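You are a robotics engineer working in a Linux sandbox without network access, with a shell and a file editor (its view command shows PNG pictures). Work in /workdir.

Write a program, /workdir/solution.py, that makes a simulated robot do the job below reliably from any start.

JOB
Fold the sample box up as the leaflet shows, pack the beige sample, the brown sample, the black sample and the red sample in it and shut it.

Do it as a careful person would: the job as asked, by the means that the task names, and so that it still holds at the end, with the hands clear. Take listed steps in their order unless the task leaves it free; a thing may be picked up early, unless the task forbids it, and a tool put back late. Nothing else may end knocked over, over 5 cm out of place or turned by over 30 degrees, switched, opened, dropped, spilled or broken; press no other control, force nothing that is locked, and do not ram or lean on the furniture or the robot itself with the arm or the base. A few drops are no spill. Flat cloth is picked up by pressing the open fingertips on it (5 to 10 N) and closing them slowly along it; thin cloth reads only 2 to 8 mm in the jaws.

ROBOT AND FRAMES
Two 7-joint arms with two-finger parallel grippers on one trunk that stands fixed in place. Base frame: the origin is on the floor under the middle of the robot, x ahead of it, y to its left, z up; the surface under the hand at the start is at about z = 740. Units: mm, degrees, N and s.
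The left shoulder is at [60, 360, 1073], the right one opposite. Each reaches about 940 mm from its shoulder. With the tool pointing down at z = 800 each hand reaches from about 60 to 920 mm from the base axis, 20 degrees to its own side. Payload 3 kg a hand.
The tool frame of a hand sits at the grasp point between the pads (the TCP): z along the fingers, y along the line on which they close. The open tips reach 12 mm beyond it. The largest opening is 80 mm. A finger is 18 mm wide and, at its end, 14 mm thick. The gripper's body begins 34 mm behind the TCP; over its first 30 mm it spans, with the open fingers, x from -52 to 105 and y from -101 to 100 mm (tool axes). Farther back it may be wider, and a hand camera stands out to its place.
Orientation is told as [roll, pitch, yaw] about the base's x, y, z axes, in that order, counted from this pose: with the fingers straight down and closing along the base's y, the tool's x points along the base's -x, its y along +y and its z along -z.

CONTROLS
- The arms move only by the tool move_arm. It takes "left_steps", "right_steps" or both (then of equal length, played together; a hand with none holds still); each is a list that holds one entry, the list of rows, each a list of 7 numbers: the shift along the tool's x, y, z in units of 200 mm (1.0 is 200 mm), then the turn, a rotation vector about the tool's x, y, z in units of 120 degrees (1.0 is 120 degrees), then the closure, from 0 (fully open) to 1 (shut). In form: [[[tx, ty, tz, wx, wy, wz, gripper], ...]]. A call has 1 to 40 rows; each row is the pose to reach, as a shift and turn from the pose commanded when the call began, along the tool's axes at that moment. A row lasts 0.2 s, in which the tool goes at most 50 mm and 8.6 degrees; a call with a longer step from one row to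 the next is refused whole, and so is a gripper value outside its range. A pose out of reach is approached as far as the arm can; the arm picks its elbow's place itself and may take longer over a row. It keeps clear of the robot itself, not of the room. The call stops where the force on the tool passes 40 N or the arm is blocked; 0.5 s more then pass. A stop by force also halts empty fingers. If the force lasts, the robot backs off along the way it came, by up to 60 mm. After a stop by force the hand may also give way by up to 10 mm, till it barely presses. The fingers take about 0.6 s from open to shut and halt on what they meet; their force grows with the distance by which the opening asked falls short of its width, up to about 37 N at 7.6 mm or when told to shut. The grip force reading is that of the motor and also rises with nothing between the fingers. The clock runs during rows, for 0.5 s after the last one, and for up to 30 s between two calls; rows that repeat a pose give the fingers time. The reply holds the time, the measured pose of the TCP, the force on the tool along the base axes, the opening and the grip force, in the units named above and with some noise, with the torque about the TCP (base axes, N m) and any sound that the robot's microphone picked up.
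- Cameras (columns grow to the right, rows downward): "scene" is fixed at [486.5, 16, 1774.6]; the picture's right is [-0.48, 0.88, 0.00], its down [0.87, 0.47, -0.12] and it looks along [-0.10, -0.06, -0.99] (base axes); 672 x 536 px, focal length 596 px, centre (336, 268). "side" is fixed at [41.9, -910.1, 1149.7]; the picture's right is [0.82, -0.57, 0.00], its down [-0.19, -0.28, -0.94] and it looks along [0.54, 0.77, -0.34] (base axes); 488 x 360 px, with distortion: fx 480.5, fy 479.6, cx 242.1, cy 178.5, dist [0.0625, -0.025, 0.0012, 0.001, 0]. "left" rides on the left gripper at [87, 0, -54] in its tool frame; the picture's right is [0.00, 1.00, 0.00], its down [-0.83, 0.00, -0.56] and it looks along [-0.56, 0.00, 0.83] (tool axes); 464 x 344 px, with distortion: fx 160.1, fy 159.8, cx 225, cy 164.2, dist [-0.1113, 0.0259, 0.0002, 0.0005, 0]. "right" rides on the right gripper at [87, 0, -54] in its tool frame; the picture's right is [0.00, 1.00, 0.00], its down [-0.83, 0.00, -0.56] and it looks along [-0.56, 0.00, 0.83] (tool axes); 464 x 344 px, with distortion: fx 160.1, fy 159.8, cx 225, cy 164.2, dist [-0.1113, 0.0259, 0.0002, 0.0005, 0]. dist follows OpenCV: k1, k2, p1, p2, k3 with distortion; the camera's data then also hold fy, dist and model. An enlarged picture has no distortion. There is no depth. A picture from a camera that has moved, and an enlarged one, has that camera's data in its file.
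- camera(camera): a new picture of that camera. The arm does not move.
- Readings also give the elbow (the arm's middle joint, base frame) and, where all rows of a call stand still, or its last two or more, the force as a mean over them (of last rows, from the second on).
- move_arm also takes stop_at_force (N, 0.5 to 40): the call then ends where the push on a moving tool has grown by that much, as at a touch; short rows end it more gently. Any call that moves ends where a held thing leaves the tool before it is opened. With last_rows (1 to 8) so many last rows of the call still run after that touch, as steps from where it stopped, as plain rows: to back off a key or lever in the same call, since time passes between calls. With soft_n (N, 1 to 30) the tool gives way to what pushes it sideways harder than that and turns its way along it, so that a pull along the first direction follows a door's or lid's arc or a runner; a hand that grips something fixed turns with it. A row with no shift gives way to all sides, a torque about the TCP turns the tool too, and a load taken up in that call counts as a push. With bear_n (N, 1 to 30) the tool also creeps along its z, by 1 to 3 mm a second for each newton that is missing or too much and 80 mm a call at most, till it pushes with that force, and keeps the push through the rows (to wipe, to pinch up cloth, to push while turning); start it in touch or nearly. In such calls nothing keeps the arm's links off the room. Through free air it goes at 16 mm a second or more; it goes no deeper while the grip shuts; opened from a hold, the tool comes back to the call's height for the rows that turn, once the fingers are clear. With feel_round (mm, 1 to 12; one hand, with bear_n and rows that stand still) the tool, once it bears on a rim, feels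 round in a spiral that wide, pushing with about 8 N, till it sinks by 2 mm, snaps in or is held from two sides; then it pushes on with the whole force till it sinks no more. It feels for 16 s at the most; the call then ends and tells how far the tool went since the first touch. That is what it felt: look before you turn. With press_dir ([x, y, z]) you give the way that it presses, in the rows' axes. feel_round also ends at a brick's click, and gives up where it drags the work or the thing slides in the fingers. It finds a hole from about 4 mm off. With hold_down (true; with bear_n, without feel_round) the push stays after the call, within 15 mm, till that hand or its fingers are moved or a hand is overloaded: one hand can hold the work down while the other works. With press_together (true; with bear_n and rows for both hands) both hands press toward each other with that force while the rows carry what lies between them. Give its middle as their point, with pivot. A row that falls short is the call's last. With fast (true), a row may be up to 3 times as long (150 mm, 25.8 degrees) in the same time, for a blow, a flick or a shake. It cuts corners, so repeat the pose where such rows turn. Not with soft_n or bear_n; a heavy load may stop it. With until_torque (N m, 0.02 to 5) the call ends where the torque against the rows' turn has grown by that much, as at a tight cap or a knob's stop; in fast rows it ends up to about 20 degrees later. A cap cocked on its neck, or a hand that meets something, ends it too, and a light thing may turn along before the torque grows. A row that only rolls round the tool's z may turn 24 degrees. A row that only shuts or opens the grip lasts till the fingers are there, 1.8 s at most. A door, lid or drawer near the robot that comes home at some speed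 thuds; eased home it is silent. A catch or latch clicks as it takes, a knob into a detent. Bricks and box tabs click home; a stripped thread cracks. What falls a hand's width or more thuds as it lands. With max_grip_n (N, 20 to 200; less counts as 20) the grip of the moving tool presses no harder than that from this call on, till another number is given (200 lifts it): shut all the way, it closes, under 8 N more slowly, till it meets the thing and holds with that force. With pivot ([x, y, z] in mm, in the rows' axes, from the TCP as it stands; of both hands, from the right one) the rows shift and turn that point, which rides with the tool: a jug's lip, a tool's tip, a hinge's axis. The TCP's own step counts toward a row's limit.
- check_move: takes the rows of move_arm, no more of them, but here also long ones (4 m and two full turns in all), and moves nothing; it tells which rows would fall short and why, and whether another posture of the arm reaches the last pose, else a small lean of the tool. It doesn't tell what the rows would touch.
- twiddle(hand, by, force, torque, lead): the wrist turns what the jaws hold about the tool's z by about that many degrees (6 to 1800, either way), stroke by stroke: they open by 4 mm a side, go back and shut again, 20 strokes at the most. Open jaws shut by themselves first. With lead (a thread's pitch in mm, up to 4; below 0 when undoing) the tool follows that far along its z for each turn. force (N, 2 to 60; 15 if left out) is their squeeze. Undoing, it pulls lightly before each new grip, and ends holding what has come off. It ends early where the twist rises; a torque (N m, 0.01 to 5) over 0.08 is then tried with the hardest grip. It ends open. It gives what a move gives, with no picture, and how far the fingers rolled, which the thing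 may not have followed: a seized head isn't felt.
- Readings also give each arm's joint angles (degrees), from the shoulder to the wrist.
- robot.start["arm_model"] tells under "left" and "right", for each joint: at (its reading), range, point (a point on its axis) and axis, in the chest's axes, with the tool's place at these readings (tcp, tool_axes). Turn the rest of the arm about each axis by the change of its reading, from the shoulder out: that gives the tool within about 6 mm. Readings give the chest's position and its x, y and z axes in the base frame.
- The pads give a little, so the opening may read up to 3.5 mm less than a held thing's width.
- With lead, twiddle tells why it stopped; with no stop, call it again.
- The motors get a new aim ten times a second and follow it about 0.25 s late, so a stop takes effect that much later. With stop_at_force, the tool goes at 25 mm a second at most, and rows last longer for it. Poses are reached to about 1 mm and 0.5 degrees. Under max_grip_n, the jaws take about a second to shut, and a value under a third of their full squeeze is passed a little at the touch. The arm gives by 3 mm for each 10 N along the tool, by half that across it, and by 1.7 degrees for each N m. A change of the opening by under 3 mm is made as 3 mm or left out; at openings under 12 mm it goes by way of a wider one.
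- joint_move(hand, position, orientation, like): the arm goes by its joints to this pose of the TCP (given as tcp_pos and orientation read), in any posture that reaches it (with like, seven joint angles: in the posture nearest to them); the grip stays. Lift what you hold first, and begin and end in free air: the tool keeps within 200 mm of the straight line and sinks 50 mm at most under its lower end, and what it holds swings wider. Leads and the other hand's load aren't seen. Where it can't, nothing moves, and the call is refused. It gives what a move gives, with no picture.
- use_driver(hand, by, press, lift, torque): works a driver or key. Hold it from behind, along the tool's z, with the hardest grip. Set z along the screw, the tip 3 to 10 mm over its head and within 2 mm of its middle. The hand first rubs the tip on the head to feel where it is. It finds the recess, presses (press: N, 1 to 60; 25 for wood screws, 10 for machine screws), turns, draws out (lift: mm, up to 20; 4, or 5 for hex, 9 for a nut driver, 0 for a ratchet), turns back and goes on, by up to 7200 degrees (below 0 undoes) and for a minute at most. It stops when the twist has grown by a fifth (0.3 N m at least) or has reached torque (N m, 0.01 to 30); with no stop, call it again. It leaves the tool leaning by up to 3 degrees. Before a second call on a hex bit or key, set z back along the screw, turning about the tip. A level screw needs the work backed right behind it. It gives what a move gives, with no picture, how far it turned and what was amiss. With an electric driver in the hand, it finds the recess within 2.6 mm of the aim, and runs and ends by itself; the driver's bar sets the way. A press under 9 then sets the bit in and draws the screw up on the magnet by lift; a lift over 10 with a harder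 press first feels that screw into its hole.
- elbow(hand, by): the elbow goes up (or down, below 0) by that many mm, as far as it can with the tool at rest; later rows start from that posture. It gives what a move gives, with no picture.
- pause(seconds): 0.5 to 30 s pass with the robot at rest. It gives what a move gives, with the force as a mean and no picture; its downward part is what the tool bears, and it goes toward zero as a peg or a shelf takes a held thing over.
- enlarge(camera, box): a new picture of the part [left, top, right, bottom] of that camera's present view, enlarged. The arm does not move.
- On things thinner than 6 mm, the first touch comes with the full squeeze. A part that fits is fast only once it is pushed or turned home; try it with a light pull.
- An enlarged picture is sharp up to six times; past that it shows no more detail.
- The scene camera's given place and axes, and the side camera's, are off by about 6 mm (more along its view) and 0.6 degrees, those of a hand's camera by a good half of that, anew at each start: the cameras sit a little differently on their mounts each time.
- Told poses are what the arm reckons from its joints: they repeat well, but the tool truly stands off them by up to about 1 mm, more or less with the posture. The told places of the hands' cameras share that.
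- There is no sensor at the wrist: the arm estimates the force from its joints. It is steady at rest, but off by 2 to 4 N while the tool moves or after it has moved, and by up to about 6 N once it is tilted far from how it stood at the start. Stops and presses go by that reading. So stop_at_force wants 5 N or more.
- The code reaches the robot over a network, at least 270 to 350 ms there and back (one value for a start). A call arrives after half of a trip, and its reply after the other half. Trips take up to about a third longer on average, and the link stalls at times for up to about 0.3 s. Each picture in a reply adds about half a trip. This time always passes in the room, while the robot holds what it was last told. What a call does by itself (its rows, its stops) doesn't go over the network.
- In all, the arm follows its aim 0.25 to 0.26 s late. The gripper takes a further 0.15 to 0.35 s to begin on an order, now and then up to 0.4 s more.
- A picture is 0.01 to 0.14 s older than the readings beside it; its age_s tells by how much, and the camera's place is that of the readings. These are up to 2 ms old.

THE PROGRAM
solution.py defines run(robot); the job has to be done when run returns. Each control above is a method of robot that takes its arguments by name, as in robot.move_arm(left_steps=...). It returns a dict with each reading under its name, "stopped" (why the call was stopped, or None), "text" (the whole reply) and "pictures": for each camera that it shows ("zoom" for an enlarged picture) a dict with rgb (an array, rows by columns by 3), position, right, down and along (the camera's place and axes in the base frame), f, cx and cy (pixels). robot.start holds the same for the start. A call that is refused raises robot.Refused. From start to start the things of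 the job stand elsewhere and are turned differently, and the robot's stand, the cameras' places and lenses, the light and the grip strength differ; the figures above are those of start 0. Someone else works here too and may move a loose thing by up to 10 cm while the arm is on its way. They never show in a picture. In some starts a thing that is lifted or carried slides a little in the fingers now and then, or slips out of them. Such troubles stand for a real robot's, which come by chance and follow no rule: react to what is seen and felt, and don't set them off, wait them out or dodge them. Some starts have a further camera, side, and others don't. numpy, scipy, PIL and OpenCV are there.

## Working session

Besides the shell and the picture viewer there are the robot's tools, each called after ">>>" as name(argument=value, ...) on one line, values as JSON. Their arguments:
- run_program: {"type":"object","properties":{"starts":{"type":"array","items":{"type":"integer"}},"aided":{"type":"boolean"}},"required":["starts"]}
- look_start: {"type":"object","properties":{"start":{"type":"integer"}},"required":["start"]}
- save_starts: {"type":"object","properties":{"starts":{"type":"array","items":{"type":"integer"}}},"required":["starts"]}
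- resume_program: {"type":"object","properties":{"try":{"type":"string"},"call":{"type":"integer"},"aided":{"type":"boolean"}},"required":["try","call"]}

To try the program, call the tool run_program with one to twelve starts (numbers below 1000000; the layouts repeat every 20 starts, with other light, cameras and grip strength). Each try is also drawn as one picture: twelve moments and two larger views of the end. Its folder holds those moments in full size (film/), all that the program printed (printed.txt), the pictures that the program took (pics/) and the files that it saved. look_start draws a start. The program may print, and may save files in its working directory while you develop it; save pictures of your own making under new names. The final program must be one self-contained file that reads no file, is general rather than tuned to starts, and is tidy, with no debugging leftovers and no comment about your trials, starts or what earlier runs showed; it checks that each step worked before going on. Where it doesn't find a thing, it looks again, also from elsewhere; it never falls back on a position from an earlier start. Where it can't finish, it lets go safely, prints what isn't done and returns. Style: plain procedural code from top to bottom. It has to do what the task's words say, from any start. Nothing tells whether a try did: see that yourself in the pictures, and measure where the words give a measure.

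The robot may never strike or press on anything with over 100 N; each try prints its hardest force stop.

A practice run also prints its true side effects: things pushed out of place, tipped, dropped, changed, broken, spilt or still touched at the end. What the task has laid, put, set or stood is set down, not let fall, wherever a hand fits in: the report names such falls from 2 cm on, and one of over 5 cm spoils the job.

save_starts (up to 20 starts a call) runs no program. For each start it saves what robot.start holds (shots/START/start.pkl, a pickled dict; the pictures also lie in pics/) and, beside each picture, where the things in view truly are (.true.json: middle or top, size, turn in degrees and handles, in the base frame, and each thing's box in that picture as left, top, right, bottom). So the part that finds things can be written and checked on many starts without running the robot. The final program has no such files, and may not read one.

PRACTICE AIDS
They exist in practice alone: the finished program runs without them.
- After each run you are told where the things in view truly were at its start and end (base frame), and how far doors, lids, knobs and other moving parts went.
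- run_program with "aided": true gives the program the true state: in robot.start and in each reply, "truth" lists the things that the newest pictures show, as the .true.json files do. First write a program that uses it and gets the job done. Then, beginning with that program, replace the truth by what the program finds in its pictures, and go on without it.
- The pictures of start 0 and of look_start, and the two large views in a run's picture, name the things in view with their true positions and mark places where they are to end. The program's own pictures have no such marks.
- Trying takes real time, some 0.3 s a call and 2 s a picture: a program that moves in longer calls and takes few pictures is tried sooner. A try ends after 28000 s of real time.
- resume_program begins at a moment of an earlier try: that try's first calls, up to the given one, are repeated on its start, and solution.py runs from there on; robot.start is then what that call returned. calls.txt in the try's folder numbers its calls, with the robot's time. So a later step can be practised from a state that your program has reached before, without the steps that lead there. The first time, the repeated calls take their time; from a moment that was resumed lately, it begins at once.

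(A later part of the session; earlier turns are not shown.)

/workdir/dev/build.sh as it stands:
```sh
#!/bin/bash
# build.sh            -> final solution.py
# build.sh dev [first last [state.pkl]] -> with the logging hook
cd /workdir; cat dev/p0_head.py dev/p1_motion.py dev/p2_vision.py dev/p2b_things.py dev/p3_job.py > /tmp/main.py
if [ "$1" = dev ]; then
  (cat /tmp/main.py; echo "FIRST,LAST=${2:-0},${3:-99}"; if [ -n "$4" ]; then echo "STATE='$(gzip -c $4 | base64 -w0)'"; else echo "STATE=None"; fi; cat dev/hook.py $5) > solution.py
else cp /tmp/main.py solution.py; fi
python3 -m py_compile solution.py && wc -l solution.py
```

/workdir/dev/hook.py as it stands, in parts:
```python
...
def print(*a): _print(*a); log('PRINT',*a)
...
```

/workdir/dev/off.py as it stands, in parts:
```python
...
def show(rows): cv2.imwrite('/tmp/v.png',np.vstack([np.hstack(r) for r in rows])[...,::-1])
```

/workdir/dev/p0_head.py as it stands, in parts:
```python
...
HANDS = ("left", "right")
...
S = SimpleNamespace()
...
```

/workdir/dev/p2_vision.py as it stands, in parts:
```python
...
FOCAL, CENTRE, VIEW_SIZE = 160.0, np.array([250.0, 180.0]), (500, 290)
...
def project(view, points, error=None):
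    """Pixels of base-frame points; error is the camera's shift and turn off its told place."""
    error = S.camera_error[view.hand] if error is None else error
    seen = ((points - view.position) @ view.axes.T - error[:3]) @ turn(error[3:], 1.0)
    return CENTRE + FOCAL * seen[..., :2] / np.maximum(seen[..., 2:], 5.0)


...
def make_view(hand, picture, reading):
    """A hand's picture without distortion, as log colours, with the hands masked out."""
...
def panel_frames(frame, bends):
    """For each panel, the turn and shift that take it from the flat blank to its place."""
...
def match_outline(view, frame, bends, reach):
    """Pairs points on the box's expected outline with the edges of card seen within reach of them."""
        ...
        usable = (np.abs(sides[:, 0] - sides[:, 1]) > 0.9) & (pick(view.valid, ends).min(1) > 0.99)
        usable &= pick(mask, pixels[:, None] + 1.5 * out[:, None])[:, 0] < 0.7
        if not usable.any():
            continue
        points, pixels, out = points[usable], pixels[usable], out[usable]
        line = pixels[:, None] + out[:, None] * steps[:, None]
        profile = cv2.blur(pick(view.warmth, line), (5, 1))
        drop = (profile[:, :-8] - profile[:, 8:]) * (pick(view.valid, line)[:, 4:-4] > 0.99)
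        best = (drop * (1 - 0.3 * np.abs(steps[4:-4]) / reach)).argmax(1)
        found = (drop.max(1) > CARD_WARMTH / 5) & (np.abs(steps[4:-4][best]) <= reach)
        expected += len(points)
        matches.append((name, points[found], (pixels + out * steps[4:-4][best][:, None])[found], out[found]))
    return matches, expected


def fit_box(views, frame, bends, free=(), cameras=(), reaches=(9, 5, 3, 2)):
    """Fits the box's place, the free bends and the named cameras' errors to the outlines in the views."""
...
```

```bash
cd /workdir && cat dev/hook.py dev/off.py dev/chk.py; ls runs | tail -5; ls runs/045* | head -30; nproc
```

```text
# ======== development hook (not part of the final program)
import pickle,sys,gzip,base64,traceback,re
np.set_printoptions(precision=1,suppress=True,linewidth=250)
D=SimpleNamespace(n=0,truth={},things=[],views=0,last=None,saw=set())
NM={'side+':'left side','side-':'right side','front ear+':'left front ear','front ear-':'right front ear','back ear+':'left back ear','back ear-':'right back ear','front wall':'front wall','wall top':'wall top','inner wall':'inner wall','back wall':'back wall','lid':'lid','flap':'lid flap','wing+':'left lid wing','wing-':'right lid wing'}
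SH={'side+':'sF','side-':'sN','front ear+':'efF','front ear-':'efN','back ear+':'ebF','back ear-':'ebN','front wall':'fw','wall top':'top','inner wall':'in','back wall':'bw','lid':'lid','flap':'flap','wing+':'wF','wing-':'wN'}
def log(*a):
    with open('log.txt','a') as f: f.write(re.sub(r' +',' ',' '.join(map(str,a))).replace('[ ','[')+'\n')
_print=print
def print(*a): _print(*a); log('PRINT',*a)
def tb(k): return D.truth.get('sample box '+NM[k],{}).get('now')
def truebox():
    b=D.truth.get('sample box')
    if b is None: return None
    fr=np.array([*b['centre'][:2],wrap(b['yaw']-180)]); A=[(0,0)]; B=[b['centre'][:2]]
    flat=lambda *ks: all(abs(tb(k) or 0)<1 for k in ks)
    P={'side+':(86.6,0),'side-':(-86.6,0),'front wall':(0,81.6),'back wall':(0,-81.6)}
    if flat('back wall'): P['lid']=(0,-128.6)
    if flat('back wall','lid'): P['flap']=(0,-281.7)
    if flat('front wall'): P['wall top']=(0,128.5)
    for k,p in P.items():
        t=D.truth.get('sample box '+NM[k])
        if t and t['name'] in D.saw: A.append(p); B.append(t['pivot'][:2])
    if len(A)<4 or 'sample box' not in D.saw: return fr
    A,B=np.array(A,float),np.array(B,float); a,b=A-A.mean(0),B-B.mean(0); th=np.degrees(np.arctan2((a[:,0]*b[:,1]-a[:,1]*b[:,0]).sum(),(a*b).sum()))
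    return np.r_[B.mean(0)-turn(UP,th)[:2,:2]@A.mean(0),th]
class Proxy:
    def __init__(s,r): s.r=r; s.start=r.start; s.Refused=r.Refused; s.note(r.start)
    def note(s,r):
        if r.get('truth'):
            D.things=r['truth']; D.saw={t['name'] for t in D.things}
            for t in r['truth']: D.truth[t['name']]=t
    def __getattr__(s,name):
        def call(**kw):
            st=[f for f in traceback.extract_stack()[:-1] if f.name not in('move','feel','settle','set_opening','look','swing','wait','<lambda>')][-1]
            try: r=getattr(s.r,name)(**kw)
            except s.Refused as e: log('REFUSED',name,st.name,e); raise
            D.n+=1; s.note(r)
            if name=='camera': D.last=r['pictures'][kw['camera']]; return r
            hs=[h for h in HANDS if h+'_steps' in kw or kw.get('hand')==h]
            o=f"[{D.n}] {st.name}:{st.lineno}{'' if name=='move_arm' else ' '+name[:5]} {r.get('clock')}"; Rz=turn(UP,S.box[2])
            for h in hs:
                p,R,w=measured(h,r); o+=f" {h[0].upper()}{within(p+12*R[:,2],S.box)} F{np.round(np.array(r[h+'_ft_force'])@Rz).astype(int)} w{w}"
                if name=='joint_move': o+=f" q{np.round(r[h+'_joint angles']).astype(int)}"
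            for h in HANDS:
                if h not in hs and (h in S.holds or not hs): o+=f" {h[0]}F{np.round(np.array(r[h+'_ft_force'])@Rz).astype(int)}"
            A={k:tb(k) for k in NM if tb(k) is not None}; old=getattr(D,'A',{})
            o+=' | '+' '.join(f'{SH[k]}={v:.0f}' for k,v in A.items() if abs(v-old.get(k,0))>1.5); D.A={k:v if abs(v-old.get(k,0))>1.5 else old.get(k,0) for k,v in A.items()}
            t=truebox()
            if t is not None and 'sample box' in D.saw and np.abs(t-S.box).max()>1.5: o+=f' box{t-S.box}'
            extra=[l for l in r['text'].split('\n') if not l.startswith(('clock','left_','right_','chest','left joints','right joints','stops so far')) and l!=r['stopped'] and 'its own' not in l]
            sp=re.sub(r'stopped in row |the force on the tool |; the comm.*|\(the read.*?\)','',r['stopped'] or '').replace('changed by as much as was asked','touch')
            log(o,('| '+sp) if sp else '',*extra)
            with open('joints.txt','a') as f: f.write(' '.join(map(str,[D.n]+[v for h in HANDS for k in ('_tcp_pos','_orientation','_joint angles','_elbow') for v in r[h+k]]))+'\n')
            return r
        return call
_look,_locate,_see,_fit=look,locate,see_samples,fit_box
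def look(hand):
    v=_look(hand)
    with open('views.pkl','ab') as f: pickle.dump(dict(n=D.n,hand=hand,picture=D.last,reading={k:x for k,x in S.reading.items() if k not in('pictures','truth','text')},box=S.box.copy(),bends=dict(S.bends),springy=set(S.springy),error=dict(S.camera_error),tint=getattr(S,'tint',None),things=D.things,true=truebox(),true_bends={k:tb(k) for k in NM},by=traceback.extract_stack()[-3].name),f)
    return v
def fit_box(*a,**k): D.fit=_fit(*a,**k); return D.fit
def locate(hand,unsure=()):
    try: return _locate(hand,unsure)
    finally:
        t=truebox(); log(f'[{D.n}] LOC {hand[0]} {S.box} err',None if t is None else S.box-t,f'hits {D.fit.hits} {D.fit.share:.2f}',*[f"{SH[k]}={S.bends[k]:.0f}/{tb(k)}".replace('.0','') for k in sorted(S.springy) if k in unsure or (tb(k) is not None and abs(S.bends[k]-tb(k))>5)])
def see_samples(*a):
    r=_see(*a); T=[t for t in D.things if t['name']=='sample']; o=[]
    for c in sorted(r):
        f=S.samples[c]; t=min(T,key=lambda t:np.linalg.norm(t['centre'][:2]-f[:2])) if T else None
        o.append(f'{c}{np.round(f).astype(int)}'+(f" e{np.r_[f[:2]-t['centre'][:2],wrap(f[2]-t['yaw'],-90,180)]}" if t and np.linalg.norm(t['centre'][:2]-f[:2])<40 else ''))
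    log(f'[{D.n}] SEE',*o); return r
def staged(i,step):
    def go():
        log(f'==== stage {i} call {D.n}'); pickle.dump({k:v for k,v in vars(S).items() if k not in('robot','reading')},open(f'state{i}.pkl','wb'))
        if FIRST<=i<=LAST: step()
        if i==0 and FIRST==0: log('work',S.work,'cam',*[np.array2string(S.camera_error[h],precision=2) for h in HANDS])
        if i==LAST: raise StopIteration
    return go
STEPS=[(n,staged(i,s)) for i,(n,s) in enumerate(STEPS)]
_begin,_run=begin,run
def begin(robot):
    _begin(robot)
    if STATE: vars(S).update(pickle.loads(gzip.decompress(base64.b64decode(STATE))))
def run(robot):
    try: _run(Proxy(robot))
    except StopIteration: pickle.dump({k:v for k,v in vars(S).items() if k not in('robot','reading')},open(f'state{LAST+1}.pkl','wb')); log(f'==== stage {LAST+1} call {D.n}')
    except Exception: log(traceback.format_exc()); raise
# offline helpers
import pickle,json,glob,time,sys
exec(''.join(open(f'/workdir/dev/{n}.py').read() for n in ('p0_head','p1_motion','p2_vision','p2b_things')))
np.set_printoptions(precision=2,suppress=True,linewidth=200)
def reading(poses):
    r={}
    for h,(p,R,w) in poses.items(): r.update({h+'_tcp_pos':p,h+'_orientation':Rotation.from_matrix(R@FINGERS_DOWN).as_euler('xyz',degrees=True),h+'_gripper_width':w})
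    return r
def load45(s):
    D=pickle.load(open(f'/workdir/runs/045_start{s}/data.pkl','rb')); V=[]
    S.camera_error={h:np.zeros(6) for h in HANDS}
    for i,d in enumerate(D):
        P={'right':(np.array([480,-420,1050.]),FINGERS_DOWN,80)}
        if d[0]=='survey': o=D[i^1]; P[o[1]]=o[3]+(o[4],)
        P[d[1]]=d[3]+(d[4],); v=make_view(d[1],d[2],reading(P)); v.tag=d[0]; v.truth=d[5]; v.pose=P[d[1]]; V.append(v)
    S.tint={h:table_tint([v for v in V[:4] if v.hand==h]) for h in HANDS}
    T=[]
    for d in D:
        for t in d[5]:
            if not any(t['name']==u['name'] and t.get('centre')==u.get('centre') for u in T): T.append(t)
    return V,T
def rgb(v): return (np.clip(np.exp(v.colour)-8,0,255)*(0.5+0.5*v.valid[...,None])).astype('u1')
def overlay(v,frame,bends,k=1):
    im=cv2.resize(rgb(v),None,fx=k,fy=k); m=silhouette(v,frame,bends); m=cv2.resize(m.astype('f4'),None,fx=k,fy=k)>0.5
    cv2.drawContours(im,cv2.findContours(m.astype('u1'),cv2.RETR_LIST,1)[0],-1,(255,0,0),1); return im
def show(rows): cv2.imwrite('/tmp/v.png',np.vstack([np.hstack(r) for r in rows])[...,::-1])
import sys,glob; sys.path.insert(0,'dev')
from model import *
np.set_printoptions(precision=0,suppress=True,linewidth=200)
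d=sorted(glob.glob('runs/*'))[-1] if len(sys.argv)<2 else glob.glob(f'runs/{sys.argv[1]}*')[0]
for l in np.loadtxt(d+'/joints.txt'):
    L,R=l[1:17],l[17:33]; c=clearance(L[6:13],R[6:13],40,40)
    print(int(l[0]),L[:3],L[6:13],R[:3],R[6:13],round(c[0]),c[1])
045_start11
045_start12
045_start19
045_start3
045_start5
runs/045_start1:
calls.txt
data.pkl
film
film.png
joints.txt
log.txt
pics
printed.txt
solution.py

runs/045_start11:
calls.txt
data.pkl
film
film.png
joints.txt
log.txt
pics
printed.txt
solution.py

runs/045_start12:
calls.txt
data.pkl
film
film.png
joints.txt
log.txt
pics
2
```

```bash
cd /workdir && dev/build.sh dev 0 0 && cat dev/res.sh
```

```text
1326 solution.py
#!/bin/bash
cd /workdir; date +%T; python3 dev/view.py; tail -n ${1:-60} $(ls -d runs/* | tail -1)/log.txt
```

>>> run_program(starts=[0], aided=true)

```text
start 0: the program ran to its end; ended at 156 s after 93 calls; force stops 2, the hardest at 40 N; side effects: none; picture: runs/046_start0/film.png
truly, at the start (base frame, mm): sample box middle [405.0, -167.0, 741.0], turned -169.0 degrees; sample middle [653.0, 170.0, 749.0], turned -1.0 degrees; sample box inside top [406.0, -168.0, 743.0], turned -169.0 degrees; sample middle [431.0, 160.0, 749.0], turned -92.0 degrees; sample middle [575.0, 78.0, 749.0], turned 35.0 degrees; sample middle [629.0, -69.0, 749.0], turned -152.0 degrees; leaflet middle [727.0, -374.0, 873.0], turned -98.0 degrees; sample box left front ear middle [492.0, -40.0, 741.0], turned to -0.0 degrees (shut 90.0, open 0.0); sample box left lid wing middle [544.0, -352.0, 741.0], turned to 0.0 degrees (shut 90.0, open 0.0); sample box left back ear middle [533.0, -248.0, 741.0], turned to 0.0 degrees (shut 90.0, open 0.0); sample box inner wall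 middle [374.0, -11.0, 741.0], turned to 0.0 degrees (shut 90.0, open 0.0); sample box wall top middle [380.0, -37.0, 741.0], turned to -0.0 degrees (shut 90.0, open 0.0); sample box front wall middle [385.0, -63.0, 741.0], turned to -0.0 degrees (shut 90.0, open 0.0); sample box left side middle [513.0, -145.0, 741.0], turned to 0.0 degrees (shut 90.0, open 0.0); sample box lid middle [445.0, -368.0, 741.0], turned to 0.0 degrees (shut 90.0, open 0.0); sample box back wall middle [426.0, -270.0, 741.0], turned to -0.0 degrees (shut 90.0, open 0.0)
truly, at the end (base frame, mm): sample box middle [421.0, -24.0, 742.0], turned -178.0 degrees; sample middle [653.0, 170.0, 749.0], turned -1.0 degrees; sample box inside top [421.0, -26.0, 743.0], turned -178.0 degrees; sample middle [460.0, 280.0, 749.0], turned -87.0 degrees; sample middle [738.0, 101.0, 749.0], turned 35.0 degrees; sample middle [757.0, 211.0, 749.0], turned -152.0 degrees; sample box front wall middle [417.0, 81.0, 742.0], turned to -0.0 degrees (shut 90.0, open 0.0); sample box wall top middle [416.0, 108.0, 742.0], turned to 1.3 degrees (shut 90.0, open 0.0); sample box lid middle [428.0, -229.0, 741.0], turned to 0.0 degrees (shut 90.0, open 0.0); sample box inner wall middle [415.0, 134.0, 742.0], turned to -0.0 degrees (shut 90.0, open 0.0); sample box back wall middle [425.0, -130.0, 742.0], turned to -0.0 degrees (shut 90.0, open 0.0); sample box right lid wing middle [328.0, -236.0, 742.0], turned to 0.1 degrees (shut 90.0, open 0.0); sample box left front ear middle [527.0, 87.0, 742.0], turned to 0.1 degrees (shut 90.0, open 0.0); sample box lid flap middle [431.0, -325.0, 742.0], turned to 0.1 degrees (shut 90.0, open 0.0); sample box left lid wing middle [528.0, -229.0, 742.0], turned to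 0.2 degrees (shut 90.0, open 0.0); sample box right front ear middle [307.0, 79.0, 742.0], turned to 0.2 degrees (shut 90.0, open 0.0)
truly, parts that move: sample box left front ear turns from 90 (shut) to 0 (open) degrees: -0 at the start, -0 to 0.1 on the way, 0.1 at the end; sample box left lid wing turns from 90 (shut) to 0 (open) degrees: 0 at the start, 0 to 0.2 on the way, 0.2 at the end; sample box left back ear turns from 90 (shut) to 0 (open) degrees: 0 at the start, 0 to 0 on the way, 0 at the end; sample box inner wall turns from 90 (shut) to 0 (open) degrees: 0 at the start, 0 to 0 on the way, -0 at the end; sample box wall top turns from 90 (shut) to 0 (open) degrees: -0 at the start, -0 to 1.4 on the way, 1.3 at the end; sample box front wall turns from 90 (shut) to 0 (open) degrees: -0 at the start, -0.1 to -0 on the way, -0 at the end; sample box left side turns from 90 (shut) to 0 (open) degrees: 0 at the start, 0 to 0 on the way, 0 at the end; sample box lid turns from 90 (shut) to 0 (open) degrees: 0 at the start, 0 to 0.1 on the way, 0 at the end
```

```bash
cd /workdir && cat runs/046_start0/log.txt | cut -c1-220
```

```text
==== stage 0 call 0
[1] survey:628 1.9 L[119.9 200.2 335.3] F[0 0 1] w79.9 R[119.9 -200.4 334.7] F[1 0 0] w79.9 | box[-95. -167. 11.3] 
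[4] survey:628 4.8 L[-30.6 199.7 335.3] F[0 2 2] w79.9 R[-29.9 -200.1 334.8] F[1 0 -1] w79.9 | box[-95. -166.8 11.2] 
[7] calibrate_cameras:645 joint 9.9 R[24.8 -117.4 200.5] F[0 0 1] w79.9 q[15 -15 -3 155 -1 40 -78] | box[3. 3.1 -0.1] 
[8] calibrate_cameras:646 joint 12.4 L[88.2 196.3 199.4] F[0 1 2] w79.9 q[-6 4 45 135 -4 43 -48] | box[3. 2.9 -0.1] 
[11] calibrate_cameras:645 joint 16.5 R[25. -117.5 200.3] F[1 0 0] w79.9 q[14 -15 -2 155 -1 40 -168] | box[3. 2.9 -0.1] 
[12] calibrate_cameras:646 joint 19.6 L[88. 196.6 199.7] F[1 2 0] w79.9 q[-10 4 50 135 -4 42 42] | box[3. 2.9 -0.1] 
[14] SEE beige[655 169 175] e[2.4 -1.2 -4. ] black[574 76 35] e[-0.9 -1.8 0. ] brown[434 158 90] e[3. -2. 2.] red[630 -70 25] e[0.5 -0.7 -3. ]
[15] get_ready:1172 joint 28.6 R[27. -243.2 200.1] F[0 -1 1] w79.9 q[-6 -11 1 150 1 40 -6] | 
[16] get_ready:1172 30.2 R[27.1 -243.1 200.1] F[0 -2 1] w0.0 | 
[17] take:725 31.3 L[83.1 194.7 199.7] F[0 1 1] w79.9 | 
[18] take:731 32.3 L[83.1 194.7 199.7] F[0 1 1] w79.9 | 
[19] take:732 joint 35.6 L[90.5 313.1 120.3] F[2 1 1] w79.9 q[-20 2 47 152 -4 26 -59] | 
[20] take:732 36.8 L[90.5 313. 120.3] F[2 1 1] w65.0 | 
[21] take:734 38.2 L[91.1 313.6 90.4] F[-1 0 2] w65.0 | 
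[22] SEE brown[429 159 88] e[-2. -0.8 -0.5]
[23] take:731 40.8 L[91.5 313.5 119.3] F[0 2 0] w65.0 | 
[24] take:732 joint 43.7 L[86.1 315.7 120. ] F[0 -1 1] w65.0 q[-1 1 29 153 -1 26 27] | 
[25] take:732 44.9 L[86. 315.7 119.9] F[0 -1 1] w79.9 | 
[26] take:734 46.6 L[86.2 315.4 39.8] F[0 1 0] w79.9 | 
[27] SEE
[28] look_for_samples:662 50.0 L[85.2 315.1 289.8] F[0 0 0] w79.9 | 
[29] look_for_samples:663 joint 51.6 L[242.1 326.1 289.7] F[0 -1 2] w79.9 q[10 1 7 122 0 58 17] | 
[30] SEE beige[656 170 0] e[3. 0. 1.] black[574 79 35] e[-0.6 0.9 0. ] brown[468 82 95] e[2.9 0.8 1. ] red[630 -68 25] e[0.9 1. -3. ]
[31] take:731 53.5 L[241.6 325.7 289.8] F[0 -1 2] w79.9 | 
[32] take:732 joint 55.8 L[108.4 231.6 120.1] F[0 0 0] w79.9 q[-10 15 43 138 -19 32 -37] | 
[33] take:732 57.2 L[109.1 231.5 120. ] F[0 1 0] w65.0 | 
[34] take:734 58.8 L[109.3 232.5 40. ] F[1 0 0] w65.0 | 
[35] SEE brown[464 80 92] e[-1. -1.4 -1.5]
[36] take:734 61.8 L[105.1 230.5 39.9] F[0 0 1] w65.0 | 
[37] SEE black[576 77 35] e[0.5 -0.8 0. ] brown[464 81 92] e[-1.1 -0.4 -1.5]
[38] take:744 64.2 L[104.7 230.9 29.6] F[0 0 1] w65.0 | 
[39] lower:758 66.2 L[104.3 231.2 4.2] F[0 0 0] w65.0 | 
[40] take:747 68.4 L[104.4 231.3 4.3] F[0 0 0] w44.2 | 
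[41] carry:767 71.2 L[139.3 427.3 28.1] F[-1 0 1] w44.2 | 
[42] lower:758 73.5 L[139.7 427.4 4.1] F[0 1 1] w44.2 | | 6 (left hand): touch
[43] park:787 74.9 L[139.8 427.3 4.1] F[0 1 1] w65.3 | 
[44] park:789 76.1 L[139.4 428.5 59.7] F[0 0 -1] w65.3 | 
[45] take:725 77.3 L[140.1 427.7 119.3] F[0 -1 0] w65.3 | 
[46] take:731 78.3 L[139.7 427.3 119.6] F[1 -1 -1] w65.3 | 
[47] take:732 joint 80.8 L[213.2 205.7 120.3] F[1 1 1] w65.3 q[-3 27 32 118 -22 41 -12] | 
[48] take:732 82.4 L[213.4 206. 120.4] F[1 1 1] w79.9 | 
[49] take:734 83.8 L[214.3 207.2 89.2] F[1 0 2] w79.9 | 
[50] SEE beige[654 170 178] e[0.7 -0.2 -1.5] black[575 77 35] e[-0.3 -1.4 0. ]
[51] take:734 86.9 L[213. 205.7 40.4] F[-1 -1 2] w79.9 | 
[52] SEE black[575 77 35] e[-0.3 -1.4 0. ]
[53] take:744 89.3 L[212.4 205.4 30. ] F[0 0 1] w79.9 | 
[54] lower:758 91.3 L[212. 205.4 3.9] F[0 1 2] w79.9 | 
[55] take:747 93.3 L[212.2 205.5 4.1] F[0 1 2] w65.3 | 
[56] carry:767 95.9 L[379.2 197.1 29.1] F[0 0 1] w65.3 | 
[57] lower:758 98.0 L[379.6 196.4 4.4] F[-2 0 4] w65.3 | 
[58] park:787 99.4 L[379.3 196.8 2.8] F[-1 -1 1] w79.9 | 
[59] park:789 100.8 L[378.7 196.9 60.6] F[0 0 0] w79.9 | 
[60] take:725 102.8 L[379.4 198. 289.1] F[-2 0 0] w79.9 | 
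[61] take:731 103.8 L[379.3 197.4 290. ] F[-2 -1 1] w79.9 | 
[62] take:732 joint 105.8 L[239.4 53.3 289.8] F[1 3 0] w79.9 q[37 32 0 78 0 71 -28] | 
[63] take:734 108.0 L[239.1 52.9 89.9] F[1 0 1] w79.9 | 
[64] SEE red[629 -71 28] e[0.1 -1.7 -0.5]
[65] take:734 110.9 L[237.9 50.9 40.2] F[1 0 1] w79.9 | 
[66] SEE red[629 -71 28] e[0.1 -1.7 -0.5]
[67] take:744 113.3 L[237.3 50.7 30.6] F[1 1 1] w79.9 | 
[68] lower:758 115.3 L[237.6 51. 4.1] F[1 -1 2] w79.9 | 
[69] take:747 117.2 L[237.5 51. 4.2] F[1 -1 2] w65.3 | 
[70] carry:767 121.0 L[419.1 301.9 30.1] F[-1 0 0] w65.3 | 
[71] lower:758 123.4 L[419.4 301.4 4.4] F[1 -1 2] w65.3 | | 6 (left hand): touch
[72] park:787 124.6 L[419.4 301.4 4.4] F[1 -1 2] w79.9 | 
[73] park:789 125.8 L[419.1 302.1 59.5] F[0 0 1] w79.9 | 
[74] slide_blank:812 127.0 L[419.1 301.8 109.5] F[2 1 -1] w79.9 R[27.8 -243.1 200.1] F[0 -1 0] w0.0 | 
[75] slide_blank:814 joint 129.3 R[0.2 -200.5 110. ] F[2 1 0] w0.0 q[-54 6 49 148 8 44 -13] | 
[76] slide_blank:814 joint 132.5 L[-0.3 110. 110.6] F[0 1 1] w79.9 q[-1 26 48 131 0 34 43] | 
[77] slide_blank:814 134.1 L[-0.1 109.8 110. ] F[0 0 0] w0.0 | 
[78] LOC r [406.2 -167.6 11.1] err [1.2 -0.7 -0.1] hits 196 0.82
[79] slide_blank:821 136.2 L[-0.4 109.9 13. ] F[0 1 1] w0.0 R[-0.8 -199.3 14.1] F[1 1 0] w0.0 | 
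[80] slide_blank:822 137.6 L[0. 110. 6.3] F[-2 2 12] w0.0 R[-0.8 -199.3 6.6] F[-1 0 9] w0.0 | 
[81] slide_blank:825 139.8 L[34.9 184.4 8.1] F[1 0 3] w4.3 R[2.1 -114.4 8.9] F[2 2 -1] w0.0 | box[11.6 77.7 -3.3] | 7 (left hand): passed its limit at 40 N 
[82] slide_blank:827 141.5 L[-16.1 40.4 108. ] F[0 -1 0] w0.0 R[9.8 -260.8 110.4] F[2 1 -1] w0.0 | box[-2.2 -71.1 7.8] 
[83] LOC r [419. -92.4 7.7] err [1.2 -1.2 -0.1] hits 258 0.95
[84] slide_blank:821 143.7 L[0.1 109.5 15. ] F[0 0 1] w0.0 R[0.1 -200.1 14.1] F[1 0 0] w0.0 | 
[85] slide_blank:822 145.1 L[0.3 109.2 6.7] F[-2 4 10] w0.3 R[0.1 -200.2 6.3] F[-1 0 11] w0.0 | 
[86] slide_blank:825 146.8 L[15.6 149.5 7.1] F[-1 3 7] w0.0 R[-10.1 -152.4 7.9] F[2 1 2] w0.0 | box[2.6 38.5 -2.5] | 5 (left hand): passed its limit at 40 N 
[87] slide_blank:827 148.4 L[-5.1 77.6 108.8] F[-1 0 -1] w0.0 R[10.2 -225. 110.4] F[2 0 -1] w0.0 | box[1.4 -33.9 5.2] 
[88] LOC r [422.5 -55.1 5. ] err [1.1 -1.3 -0.2] hits 273 0.98
[89] slide_blank:821 150.6 L[-0.3 110.4 14.3] F[0 0 2] w0.0 R[-0.6 -200.1 13.9] F[3 0 0] w0.0 | 
[90] slide_blank:822 152.0 L[-0.8 110.5 6.7] F[-3 5 9] w0.3 R[-0.7 -200. 6. ] F[0 0 9] w0.0 | 
[91] slide_blank:825 153.8 L[9. 140.6 5.8] F[-2 -9 16] w0.0 R[-17.3 -164.7 7.1] F[2 0 4] w0.0 | box[-1.1 29.4 -3. ] 
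[92] slide_blank:827 155.4 L[-1.3 108.4 103.9] F[2 -1 1] w0.0 R[-0.1 -200.2 109.8] F[2 1 -1] w0.0 | box[0.8 -4.4 2.1] 
[93] LOC r [421.8 -25.4 1.8] err [1. -1. -0.2] hits 279 1.00
work [420. -20. 0.] cam [-1.55 2.98 3.62 0.04 0.36 0.19] [2.45 3.12 16.53 -0.16 -0.24 -0.35]
==== stage 1 call 93
```

View /workdir/runs/046_start0/film.png

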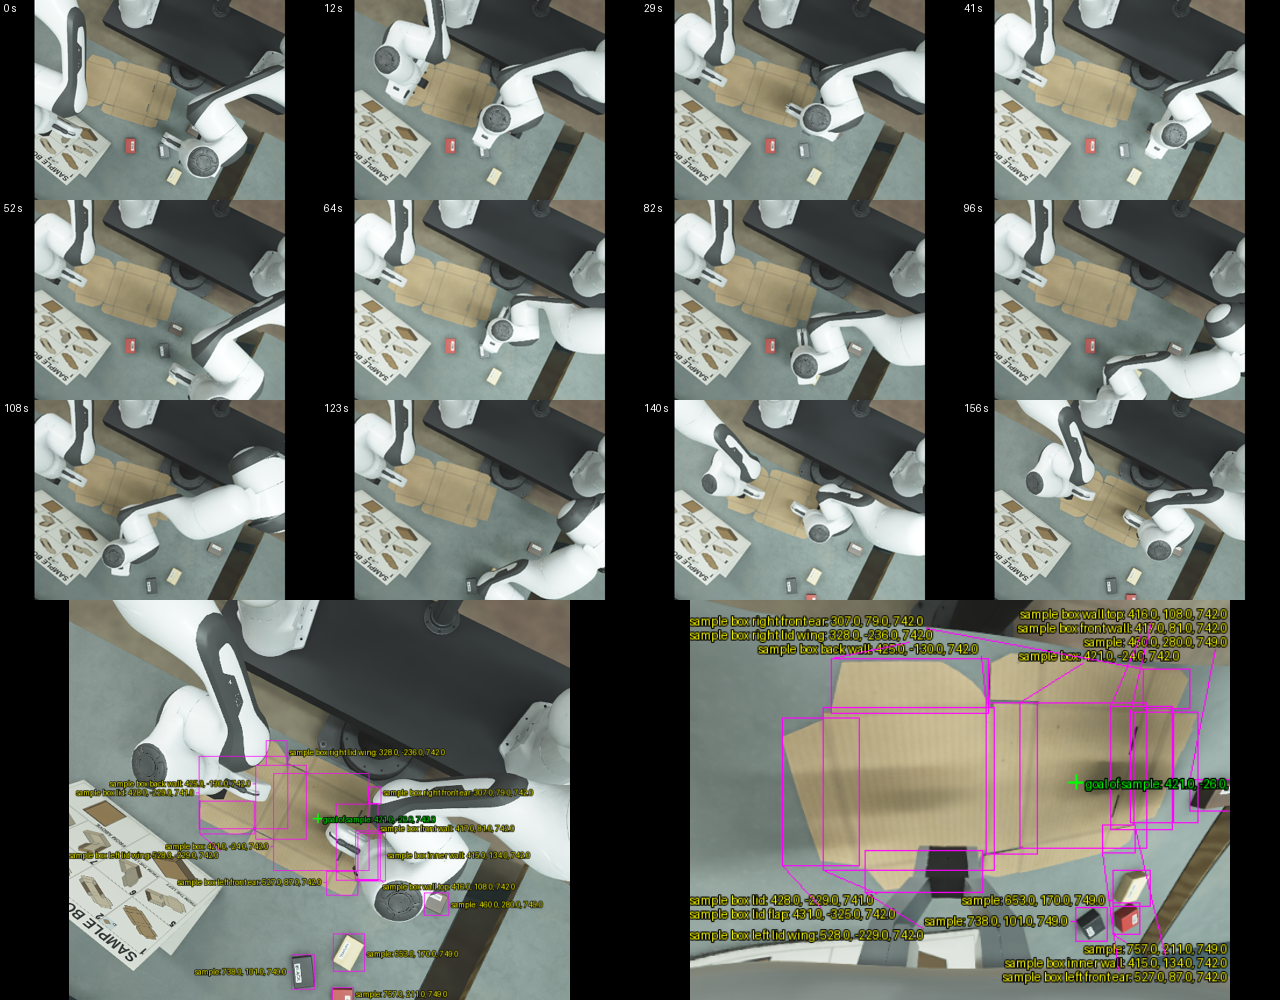

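```bash
cd /workdir && cat >> dev/off.py <<'E'
def loadviews(run):
    d=sorted(glob.glob(f'/workdir/runs/{run}*'))[0]; V=[]
    with open(d+'/views.pkl','rb') as f:
        while True:
            try: V.append(SimpleNamespace(**pickle.load(f)))
            except EOFError: break
    for x in V:
        S.camera_error=dict(x.error); x.view=make_view(x.hand,x.picture,x.reading)
    S.tint=V[-1].tint
    return V
def restore(x):
    S.box=x.box.copy(); S.bends=dict(x.bends); S.springy=set(x.springy); S.camera_error=dict(x.error); S.tint=x.tint or S.tint
def calib_true(V,hand):
    """camera error from flat views with the true box place"""
    X=[x for x in V if x.hand==hand and x.true is not None and all(abs(b or 0)<2 for b in x.true_bends.values())]
    e=np.zeros(6)
    for reach in (12,7,4,2,2):
        S.camera_error[hand]=e; M=[match_outline(x.view,x.true,{},reach)[0] for x in X]
        def miss(e):
            r=[e/np.array([4,4,4,.4,.4,.4])*0.3]
            for x,m in zip(X,M):
                if not m: continue
                fr=panel_frames(x.true,{}); P=np.vstack([p@fr[n][0].T+fr[n][1] for n,p,_,_ in m]); seen,out=(np.vstack([a[k] for a in m]) for k in (2,3))
                r.append(((project(x.view,P,e)-seen)*out).sum(1))
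            return np.concatenate(r)
        e=least_squares(miss,e,loss='cauchy',f_scale=reach/4).x
    r=miss(e)[6:]; return e,len(r),np.median(np.abs(r)),np.median(r)
E
python3 - <<'E'
exec(open('/workdir/dev/off.py').read())
V=loadviews('046')
for x in V: print(x.n,x.hand,x.by,x.picture['f'],x.picture.get('fy'),x.picture['cx'],x.picture['cy'],x.true)
for h in HANDS: print(h,calib_true(V,h))
E
```

```text
2 left attempt 160.1 159.8 225.0 164.2 [ 404.99 -166.96   11.27]
3 right attempt 160.1 159.8 225.0 164.2 [ 404.99 -166.96   11.27]
5 left attempt 160.1 159.8 225.0 164.2 [ 405.   -166.84   11.18]
6 right attempt 160.1 159.8 225.0 164.2 [ 405.   -166.84   11.18]
9 left attempt 160.1 159.8 225.0 164.2 [ 405.01 -166.97   11.25]
10 right attempt 160.1 159.8 225.0 164.2 [ 405.01 -166.97   11.25]
13 left attempt 160.1 159.8 225.0 164.2 [ 405.01 -166.97   11.25]
14 right attempt 160.1 159.8 225.0 164.2 [ 405.01 -166.97   11.25]
22 left park 160.1 159.8 225.0 164.2 [ 405.   -166.94   11.26]
27 left park 160.1 159.8 225.0 164.2 [ 405.   -166.94   11.26]
30 left take 160.1 159.8 225.0 164.2 [ 405.08 -166.74   11.2 ]
35 left park 160.1 159.8 225.0 164.2 [ 405.01 -166.93   11.26]
37 left park 160.1 159.8 225.0 164.2 [ 405.   -166.93   11.26]
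50 left park 160.1 159.8 225.0 164.2 [ 405.01 -166.93   11.26]
52 left park 160.1 159.8 225.0 164.2 [ 405.01 -166.93   11.26]
64 left park 160.1 159.8 225.0 164.2 [ 405.01 -166.93   11.26]
66 left park 160.1 159.8 225.0 164.2 [ 405.01 -166.93   11.26]
78 right locate 160.1 159.8 225.0 164.2 [ 405.   -166.94   11.26]
83 right locate 160.1 159.8 225.0 164.2 [417.79 -91.13   7.8 ]
88 right locate 160.1 159.8 225.0 164.2 [421.41 -53.89   5.21]
93 right locate 160.1 159.8 225.0 164.2 [420.81 -24.4    2.06]
left (array([-0.61,  2.13,  4.43, -0.  ,  0.07,  0.18]), 1237, np.float64(0.009981405688689807), np.float64(-0.007236552058005244))
right (array([ 3.1 ,  3.22, 15.97, -0.07, -0.13, -0.5 ]), 2016, np.float64(0.015128179115233436), np.float64(0.001136859387988133))
```

```bash
cd /workdir && python3 - <<'E'
import re
p='dev/p2_vision.py'; s=open(p).read()
s=s.replace("""        best = (drop * (1 - 0.3 * np.abs(steps[4:-4]) / reach)).argmax(1)
""","""        drop *= drop == cv2.dilate(drop, np.ones((1, 7)))
        best = (drop * (1 - 0.3 * np.abs(steps[4:-4]) / reach)).argmax(1)
""")
open(p,'w').write(s)
E
python3 - <<'E'
exec(open('/workdir/dev/off.py').read())
V=loadviews('046')
for h in HANDS: print(h,calib_true(V,h))
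for sel in ([4,5,6,7],list(range(8))):
    S.camera_error={h:np.zeros(6) for h in HANDS}
    t=time.process_time()
    f=fit_box([V[i].view for i in sel],V[4].box,{},cameras=HANDS,reaches=(12,7,4,2,2))
    print(sel,f.frame-V[4].true,f.hits,f.share,S.camera_error,time.process_time()-t)
    for x in V[8:]:
        g=fit_box([x.view],x.true+[2,2,0.5],{}); print(x.n,x.hand,g.frame-x.true,g.hits,round(g.share,2))
E
```

```text
left (array([-0.69,  1.84,  3.88, -0.02,  0.11,  0.19]), 1238, np.float64(0.4797154884463871), np.float64(-0.2500468795261482))
right (array([ 3.09,  2.84, 15.98, -0.15, -0.11, -0.49]), 2002, np.float64(0.2538075276125804), np.float64(-0.0028272596298279527))
[4, 5, 6, 7] [ 0.76 -0.19  0.02] 828 0.8607068607068608 {'left': array([-3.1 ,  2.61,  2.27,  0.07,  0.52,  0.19]), 'right': array([ 3.2 ,  2.69, 16.33, -0.23, -0.25, -0.5 ])} 0.7076625079999999
22 left [ 0.01 -0.31  0.17] 58 0.95
27 left [ 1.7  -3.32 -0.41] 62 0.93
30 left [ 1.33 -0.26  0.27] 90 1.0
35 left [-2.75 -0.96 -0.51] 48 0.67
37 left [-2.3  -0.92 -0.42] 50 0.68
50 left [ 0.09 -0.88  0.36] 44 0.96
52 left [-0.84 -2.12  0.21] 29 1.0
64 left [-1.24 -0.69  0.69] 66 0.88
66 left [-2.6  -1.14  0.33] 34 1.0
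78 right [ 0.27 -0.1   0.06] 171 0.73
83 right [ 0.55 -0.64  0.03] 231 0.85
88 right [ 0.56 -0.71 -0.09] 252 0.9
93 right [ 0.47 -0.49 -0.09] 264 0.94
[0, 1, 2, 3, 4, 5, 6, 7] [ 0.87 -0.62  0.12] 1476 0.8353140916808149 {'left': array([-2.84,  1.22,  2.38, -0.07,  0.42, -0.01]), 'right': array([ 1.97,  2.5 , 16.04, -0.22, -0.02, -0.53])} 0.9794908379999998
22 left [0.3  0.8  0.22] 58 0.94
27 left [ 2.19 -2.99 -0.04] 66 0.97
30 left [ 1.77 -1.33  0.34] 88 0.99
35 left [-1.41  0.1  -0.12] 49 0.66
37 left [-1.01  0.19 -0.04] 52 0.73
50 left [ 0.27 -0.58  0.52] 47 0.98
52 left [-0.89 -1.39  0.25] 29 0.97
64 left [-1.87  0.13  0.37] 75 0.97
66 left [-2.64 -0.47  0.26] 34 1.0
78 right [-0.   -0.47  0.09] 219 0.9
83 right [-0.05 -0.64  0.11] 251 0.92
88 right [-0.09 -0.69  0.  ] 265 0.96
93 right [-0.24 -0.52  0.04] 265 0.96
```

```bash
cd /workdir && python3 - <<'E'
exec(open('/workdir/dev/off.py').read())
V=loadviews('046')
for h in HANDS: S.camera_error[h]=calib_true(V,h)[0]
rows=[]
for i in (4,6,5):
    x=V[i]; k=5; m=match_outline(x.view,x.true,{},3)[0]; fr=panel_frames(x.true,{})
    P=np.vstack([p@fr[n][0].T+fr[n][1] for n,p,_,_ in m]); seen,out=(np.vstack([a[k_] for a in m]) for k_ in (2,3)); px=project(x.view,P)
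    r=((px-seen)*out).sum(1)
    for n,p,s_,o in m:
        q=project(x.view,p@fr[n][0].T+fr[n][1]); rr=((q-s_)*o).sum(1)
        if len(rr)>5: print(x.hand,n,len(rr),np.round(np.percentile(rr,[10,50,90]),2))
    w=np.clip((x.view.warmth-S.tint[x.hand][1])/0.5*200+30,0,255).astype('u1')
    lo=np.maximum(px.min(0).astype(int)-8,0); lo=np.minimum(lo,[500-250,290-130])
    im=cv2.resize(np.dstack([w]*3)[lo[1]:lo[1]+130,lo[0]:lo[0]+250],None,fx=k,fy=k,interpolation=0)
    for a,b in zip(px,seen):
        cv2.circle(im,tuple(((a-lo+.5)*k).astype(int)),1,(255,0,0),-1); cv2.circle(im,tuple(((b-lo+.5)*k).astype(int)),1,(0,255,0),-1)
    rows.append([im])
show(rows[:2])
E
```

```text
left inner wall 38 [-1.32 -0.87 -0.25]
left flap 43 [-0.2   0.25  0.5 ]
left side+ 32 [0.   0.25 0.25]
left back ear+ 15 [0.   0.25 0.25]
left front ear+ 20 [-1.   -0.5  -0.25]
left tab+ 9 [-1.15 -1.   -0.75]
left wing+ 32 [0.  0.  0.5]
left back ear- 7 [-0.1   0.25  0.6 ]
left tab- 9 [-1.4  -1.25 -0.95]
left wing- 33 [-1.2  -0.75  0.  ]
left inner wall 27 [-0.75 -0.5  -0.25]
left side+ 32 [-0.5  -0.37 -0.25]
left back ear+ 17 [-0.6  -0.5  -0.25]
left front ear+ 20 [-0.75 -0.5  -0.25]
left tab+ 9 [-0.65 -0.25  0.  ]
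left wing+ 35 [-0.5  -0.25  0.25]
left tab- 9 [-0.9 -0.5 -0.5]
right inner wall 38 [-0.25  0.    0.5 ]
right side+ 32 [0.   0.   0.22]
right back ear+ 18 [-0.75 -0.5   0.  ]
right front ear+ 20 [-0.25  0.    0.25]
right tab+ 10 [0.12 0.5  0.52]
right wing+ 36 [-1.   -0.5   0.25]
right side- 24 [-2.25 -2.    0.25]
right back ear- 17 [-1.1  -0.25  0.  ]
right tab- 6 [0.37 0.5  0.5 ]
right wing- 24 [-0.42 -0.12  0.5 ]
```

View /tmp/v.png

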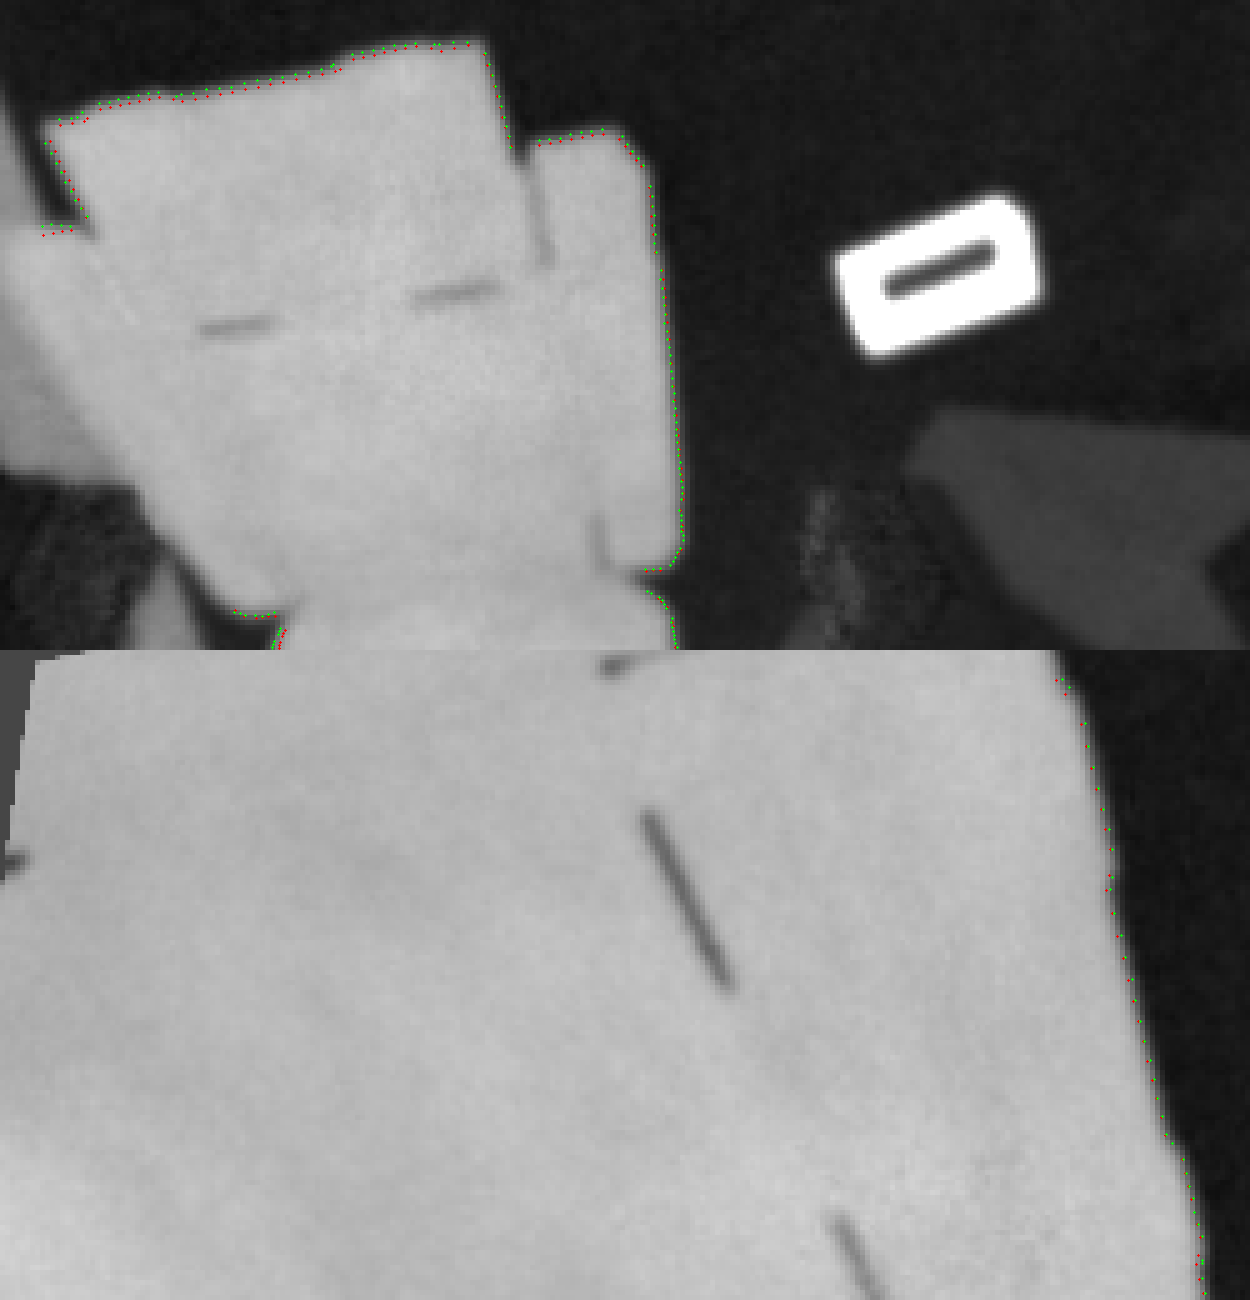

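```bash
cd /workdir && cat > /tmp/cal.py <<'E'
exec(open('/workdir/dev/off.py').read())
V=loadviews(sys.argv[1])
for hand in HANDS:
    X=[x for x in V if x.hand==hand and x.true is not None and all(abs(b or 0)<2 for b in x.true_bends.values())]
    S.camera_error[hand]=e0=calib_true(V,hand)[0]
    M=[match_outline(x.view,x.true,{},3)[0] for x in X]
    for name,mask in (('pose',[]),('bias',[0]),('f',[1]),('k1',[2]),('bias+f',[0,1]),('bias+f+k1',[0,1,2]),('all',[0,1,2,3,4]),('z',[5]),('z+bias',[0,5])):
        def miss(e,split=False):
            q=np.zeros(6); q[mask]=e[6:]
            r=[e[:6]/np.array([4,4,8,.4,.4,.4])*0.3]
            for x,m in zip(X,M):
                if not m: continue
                fr=panel_frames(x.true,{}); P=np.vstack([p@fr[n][0].T+fr[n][1] for n,p,_,_ in m])+[0,0,q[5]]; seen,out=(np.vstack([a[k] for a in m]) for k in (2,3))
                u=(project(x.view,P,e[:6])-CENTRE)/FOCAL; u=u*(1+q[1]/100+q[2]/100*(u**2).sum(1,keepdims=True))
                r.append(((u*FOCAL+CENTRE+q[3:5]-seen)*out).sum(1)+q[0])
            return r if split else np.concatenate(r)
        e=least_squares(miss,np.r_[e0,np.zeros(len(mask))],loss='cauchy',f_scale=.5).x
        print(hand,name,e,round(np.mean(np.minimum(np.abs(miss(e)[6:]),1)),3), np.array([np.median(r) for r in miss(e,True)[1:]]) if name in('pose','all') else '')
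E
python3 /tmp/cal.py 046
```

```text
left pose [-0.66  1.85  3.91 -0.02  0.1   0.19] 0.443 [-0.26 -0.01  0.   -0.5  -0.26 -0.26 -0.5  -0.26 -0.27 -0.52 -0.25  0.23  0.95]
left bias [ 0.02  0.61  3.49 -0.24  0.11  0.08  0.57] 0.353 
left f [-1.29  2.24  5.93  0.05  0.21  0.17 -0.88] 0.412 
left k1 [-0.84  1.88  4.06 -0.02  0.14  0.19 -0.07] 0.444 
left bias+f [-0.68  1.01  5.38 -0.16  0.23  0.05  0.59 -0.82] 0.33 
left bias+f+k1 [-1.24  0.89  5.86 -0.2   0.37  0.06  0.66 -0.74 -0.33] 0.307 
left all [-1.53  0.62  6.16 -0.13  0.13  0.08  0.69 -0.78 -0.12 -0.94 -0.47] 0.299 [ 0.04  0.12 -0.02 -0.09  0.11  0.16 -0.19  0.03 -0.06 -0.34 -0.42  0.18  0.21]
left z [-0.65  4.31  0.44  0.01  0.1   0.23  4.18] 0.432 
left z+bias [ 0.01  2.06  1.7  -0.2   0.1   0.1   0.53  2.18] 0.343 
right pose [ 3.09  2.83 15.98 -0.16 -0.11 -0.49] 0.416 [-1.01 -0.25 -0.   -0.49  0.25  0.01  0.   -0.  ]
right bias [ 3.14  2.7  15.37 -0.21 -0.11 -0.5   0.34] 0.414 
right f [ 3.13  2.94 15.39 -0.14 -0.11 -0.49  0.29] 0.415 
right k1 [ 3.04  2.92 15.88 -0.14 -0.1  -0.49  0.05] 0.416 
right bias+f [ 3.12  2.57 15.78 -0.24 -0.12 -0.5   0.41 -0.27] 0.413 
right bias+f+k1 [ 3.01  2.7  15.7  -0.21 -0.09 -0.5   0.42 -0.34  0.1 ] 0.408 
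right all [ 2.97  2.4  15.87  0.02 -0.06 -0.5   0.56 -0.49  0.19  0.18 -1.05] 0.398 [-0.36 -0.05  0.1  -0.26  0.21  0.08 -0.01 -0.02]
right z [ 2.75  2.15 18.02 -0.14 -0.12 -0.48 -2.21] 0.411 
right z+bias [ 2.72  1.84 17.62 -0.21 -0.12 -0.48  0.39 -2.54] 0.397 
```

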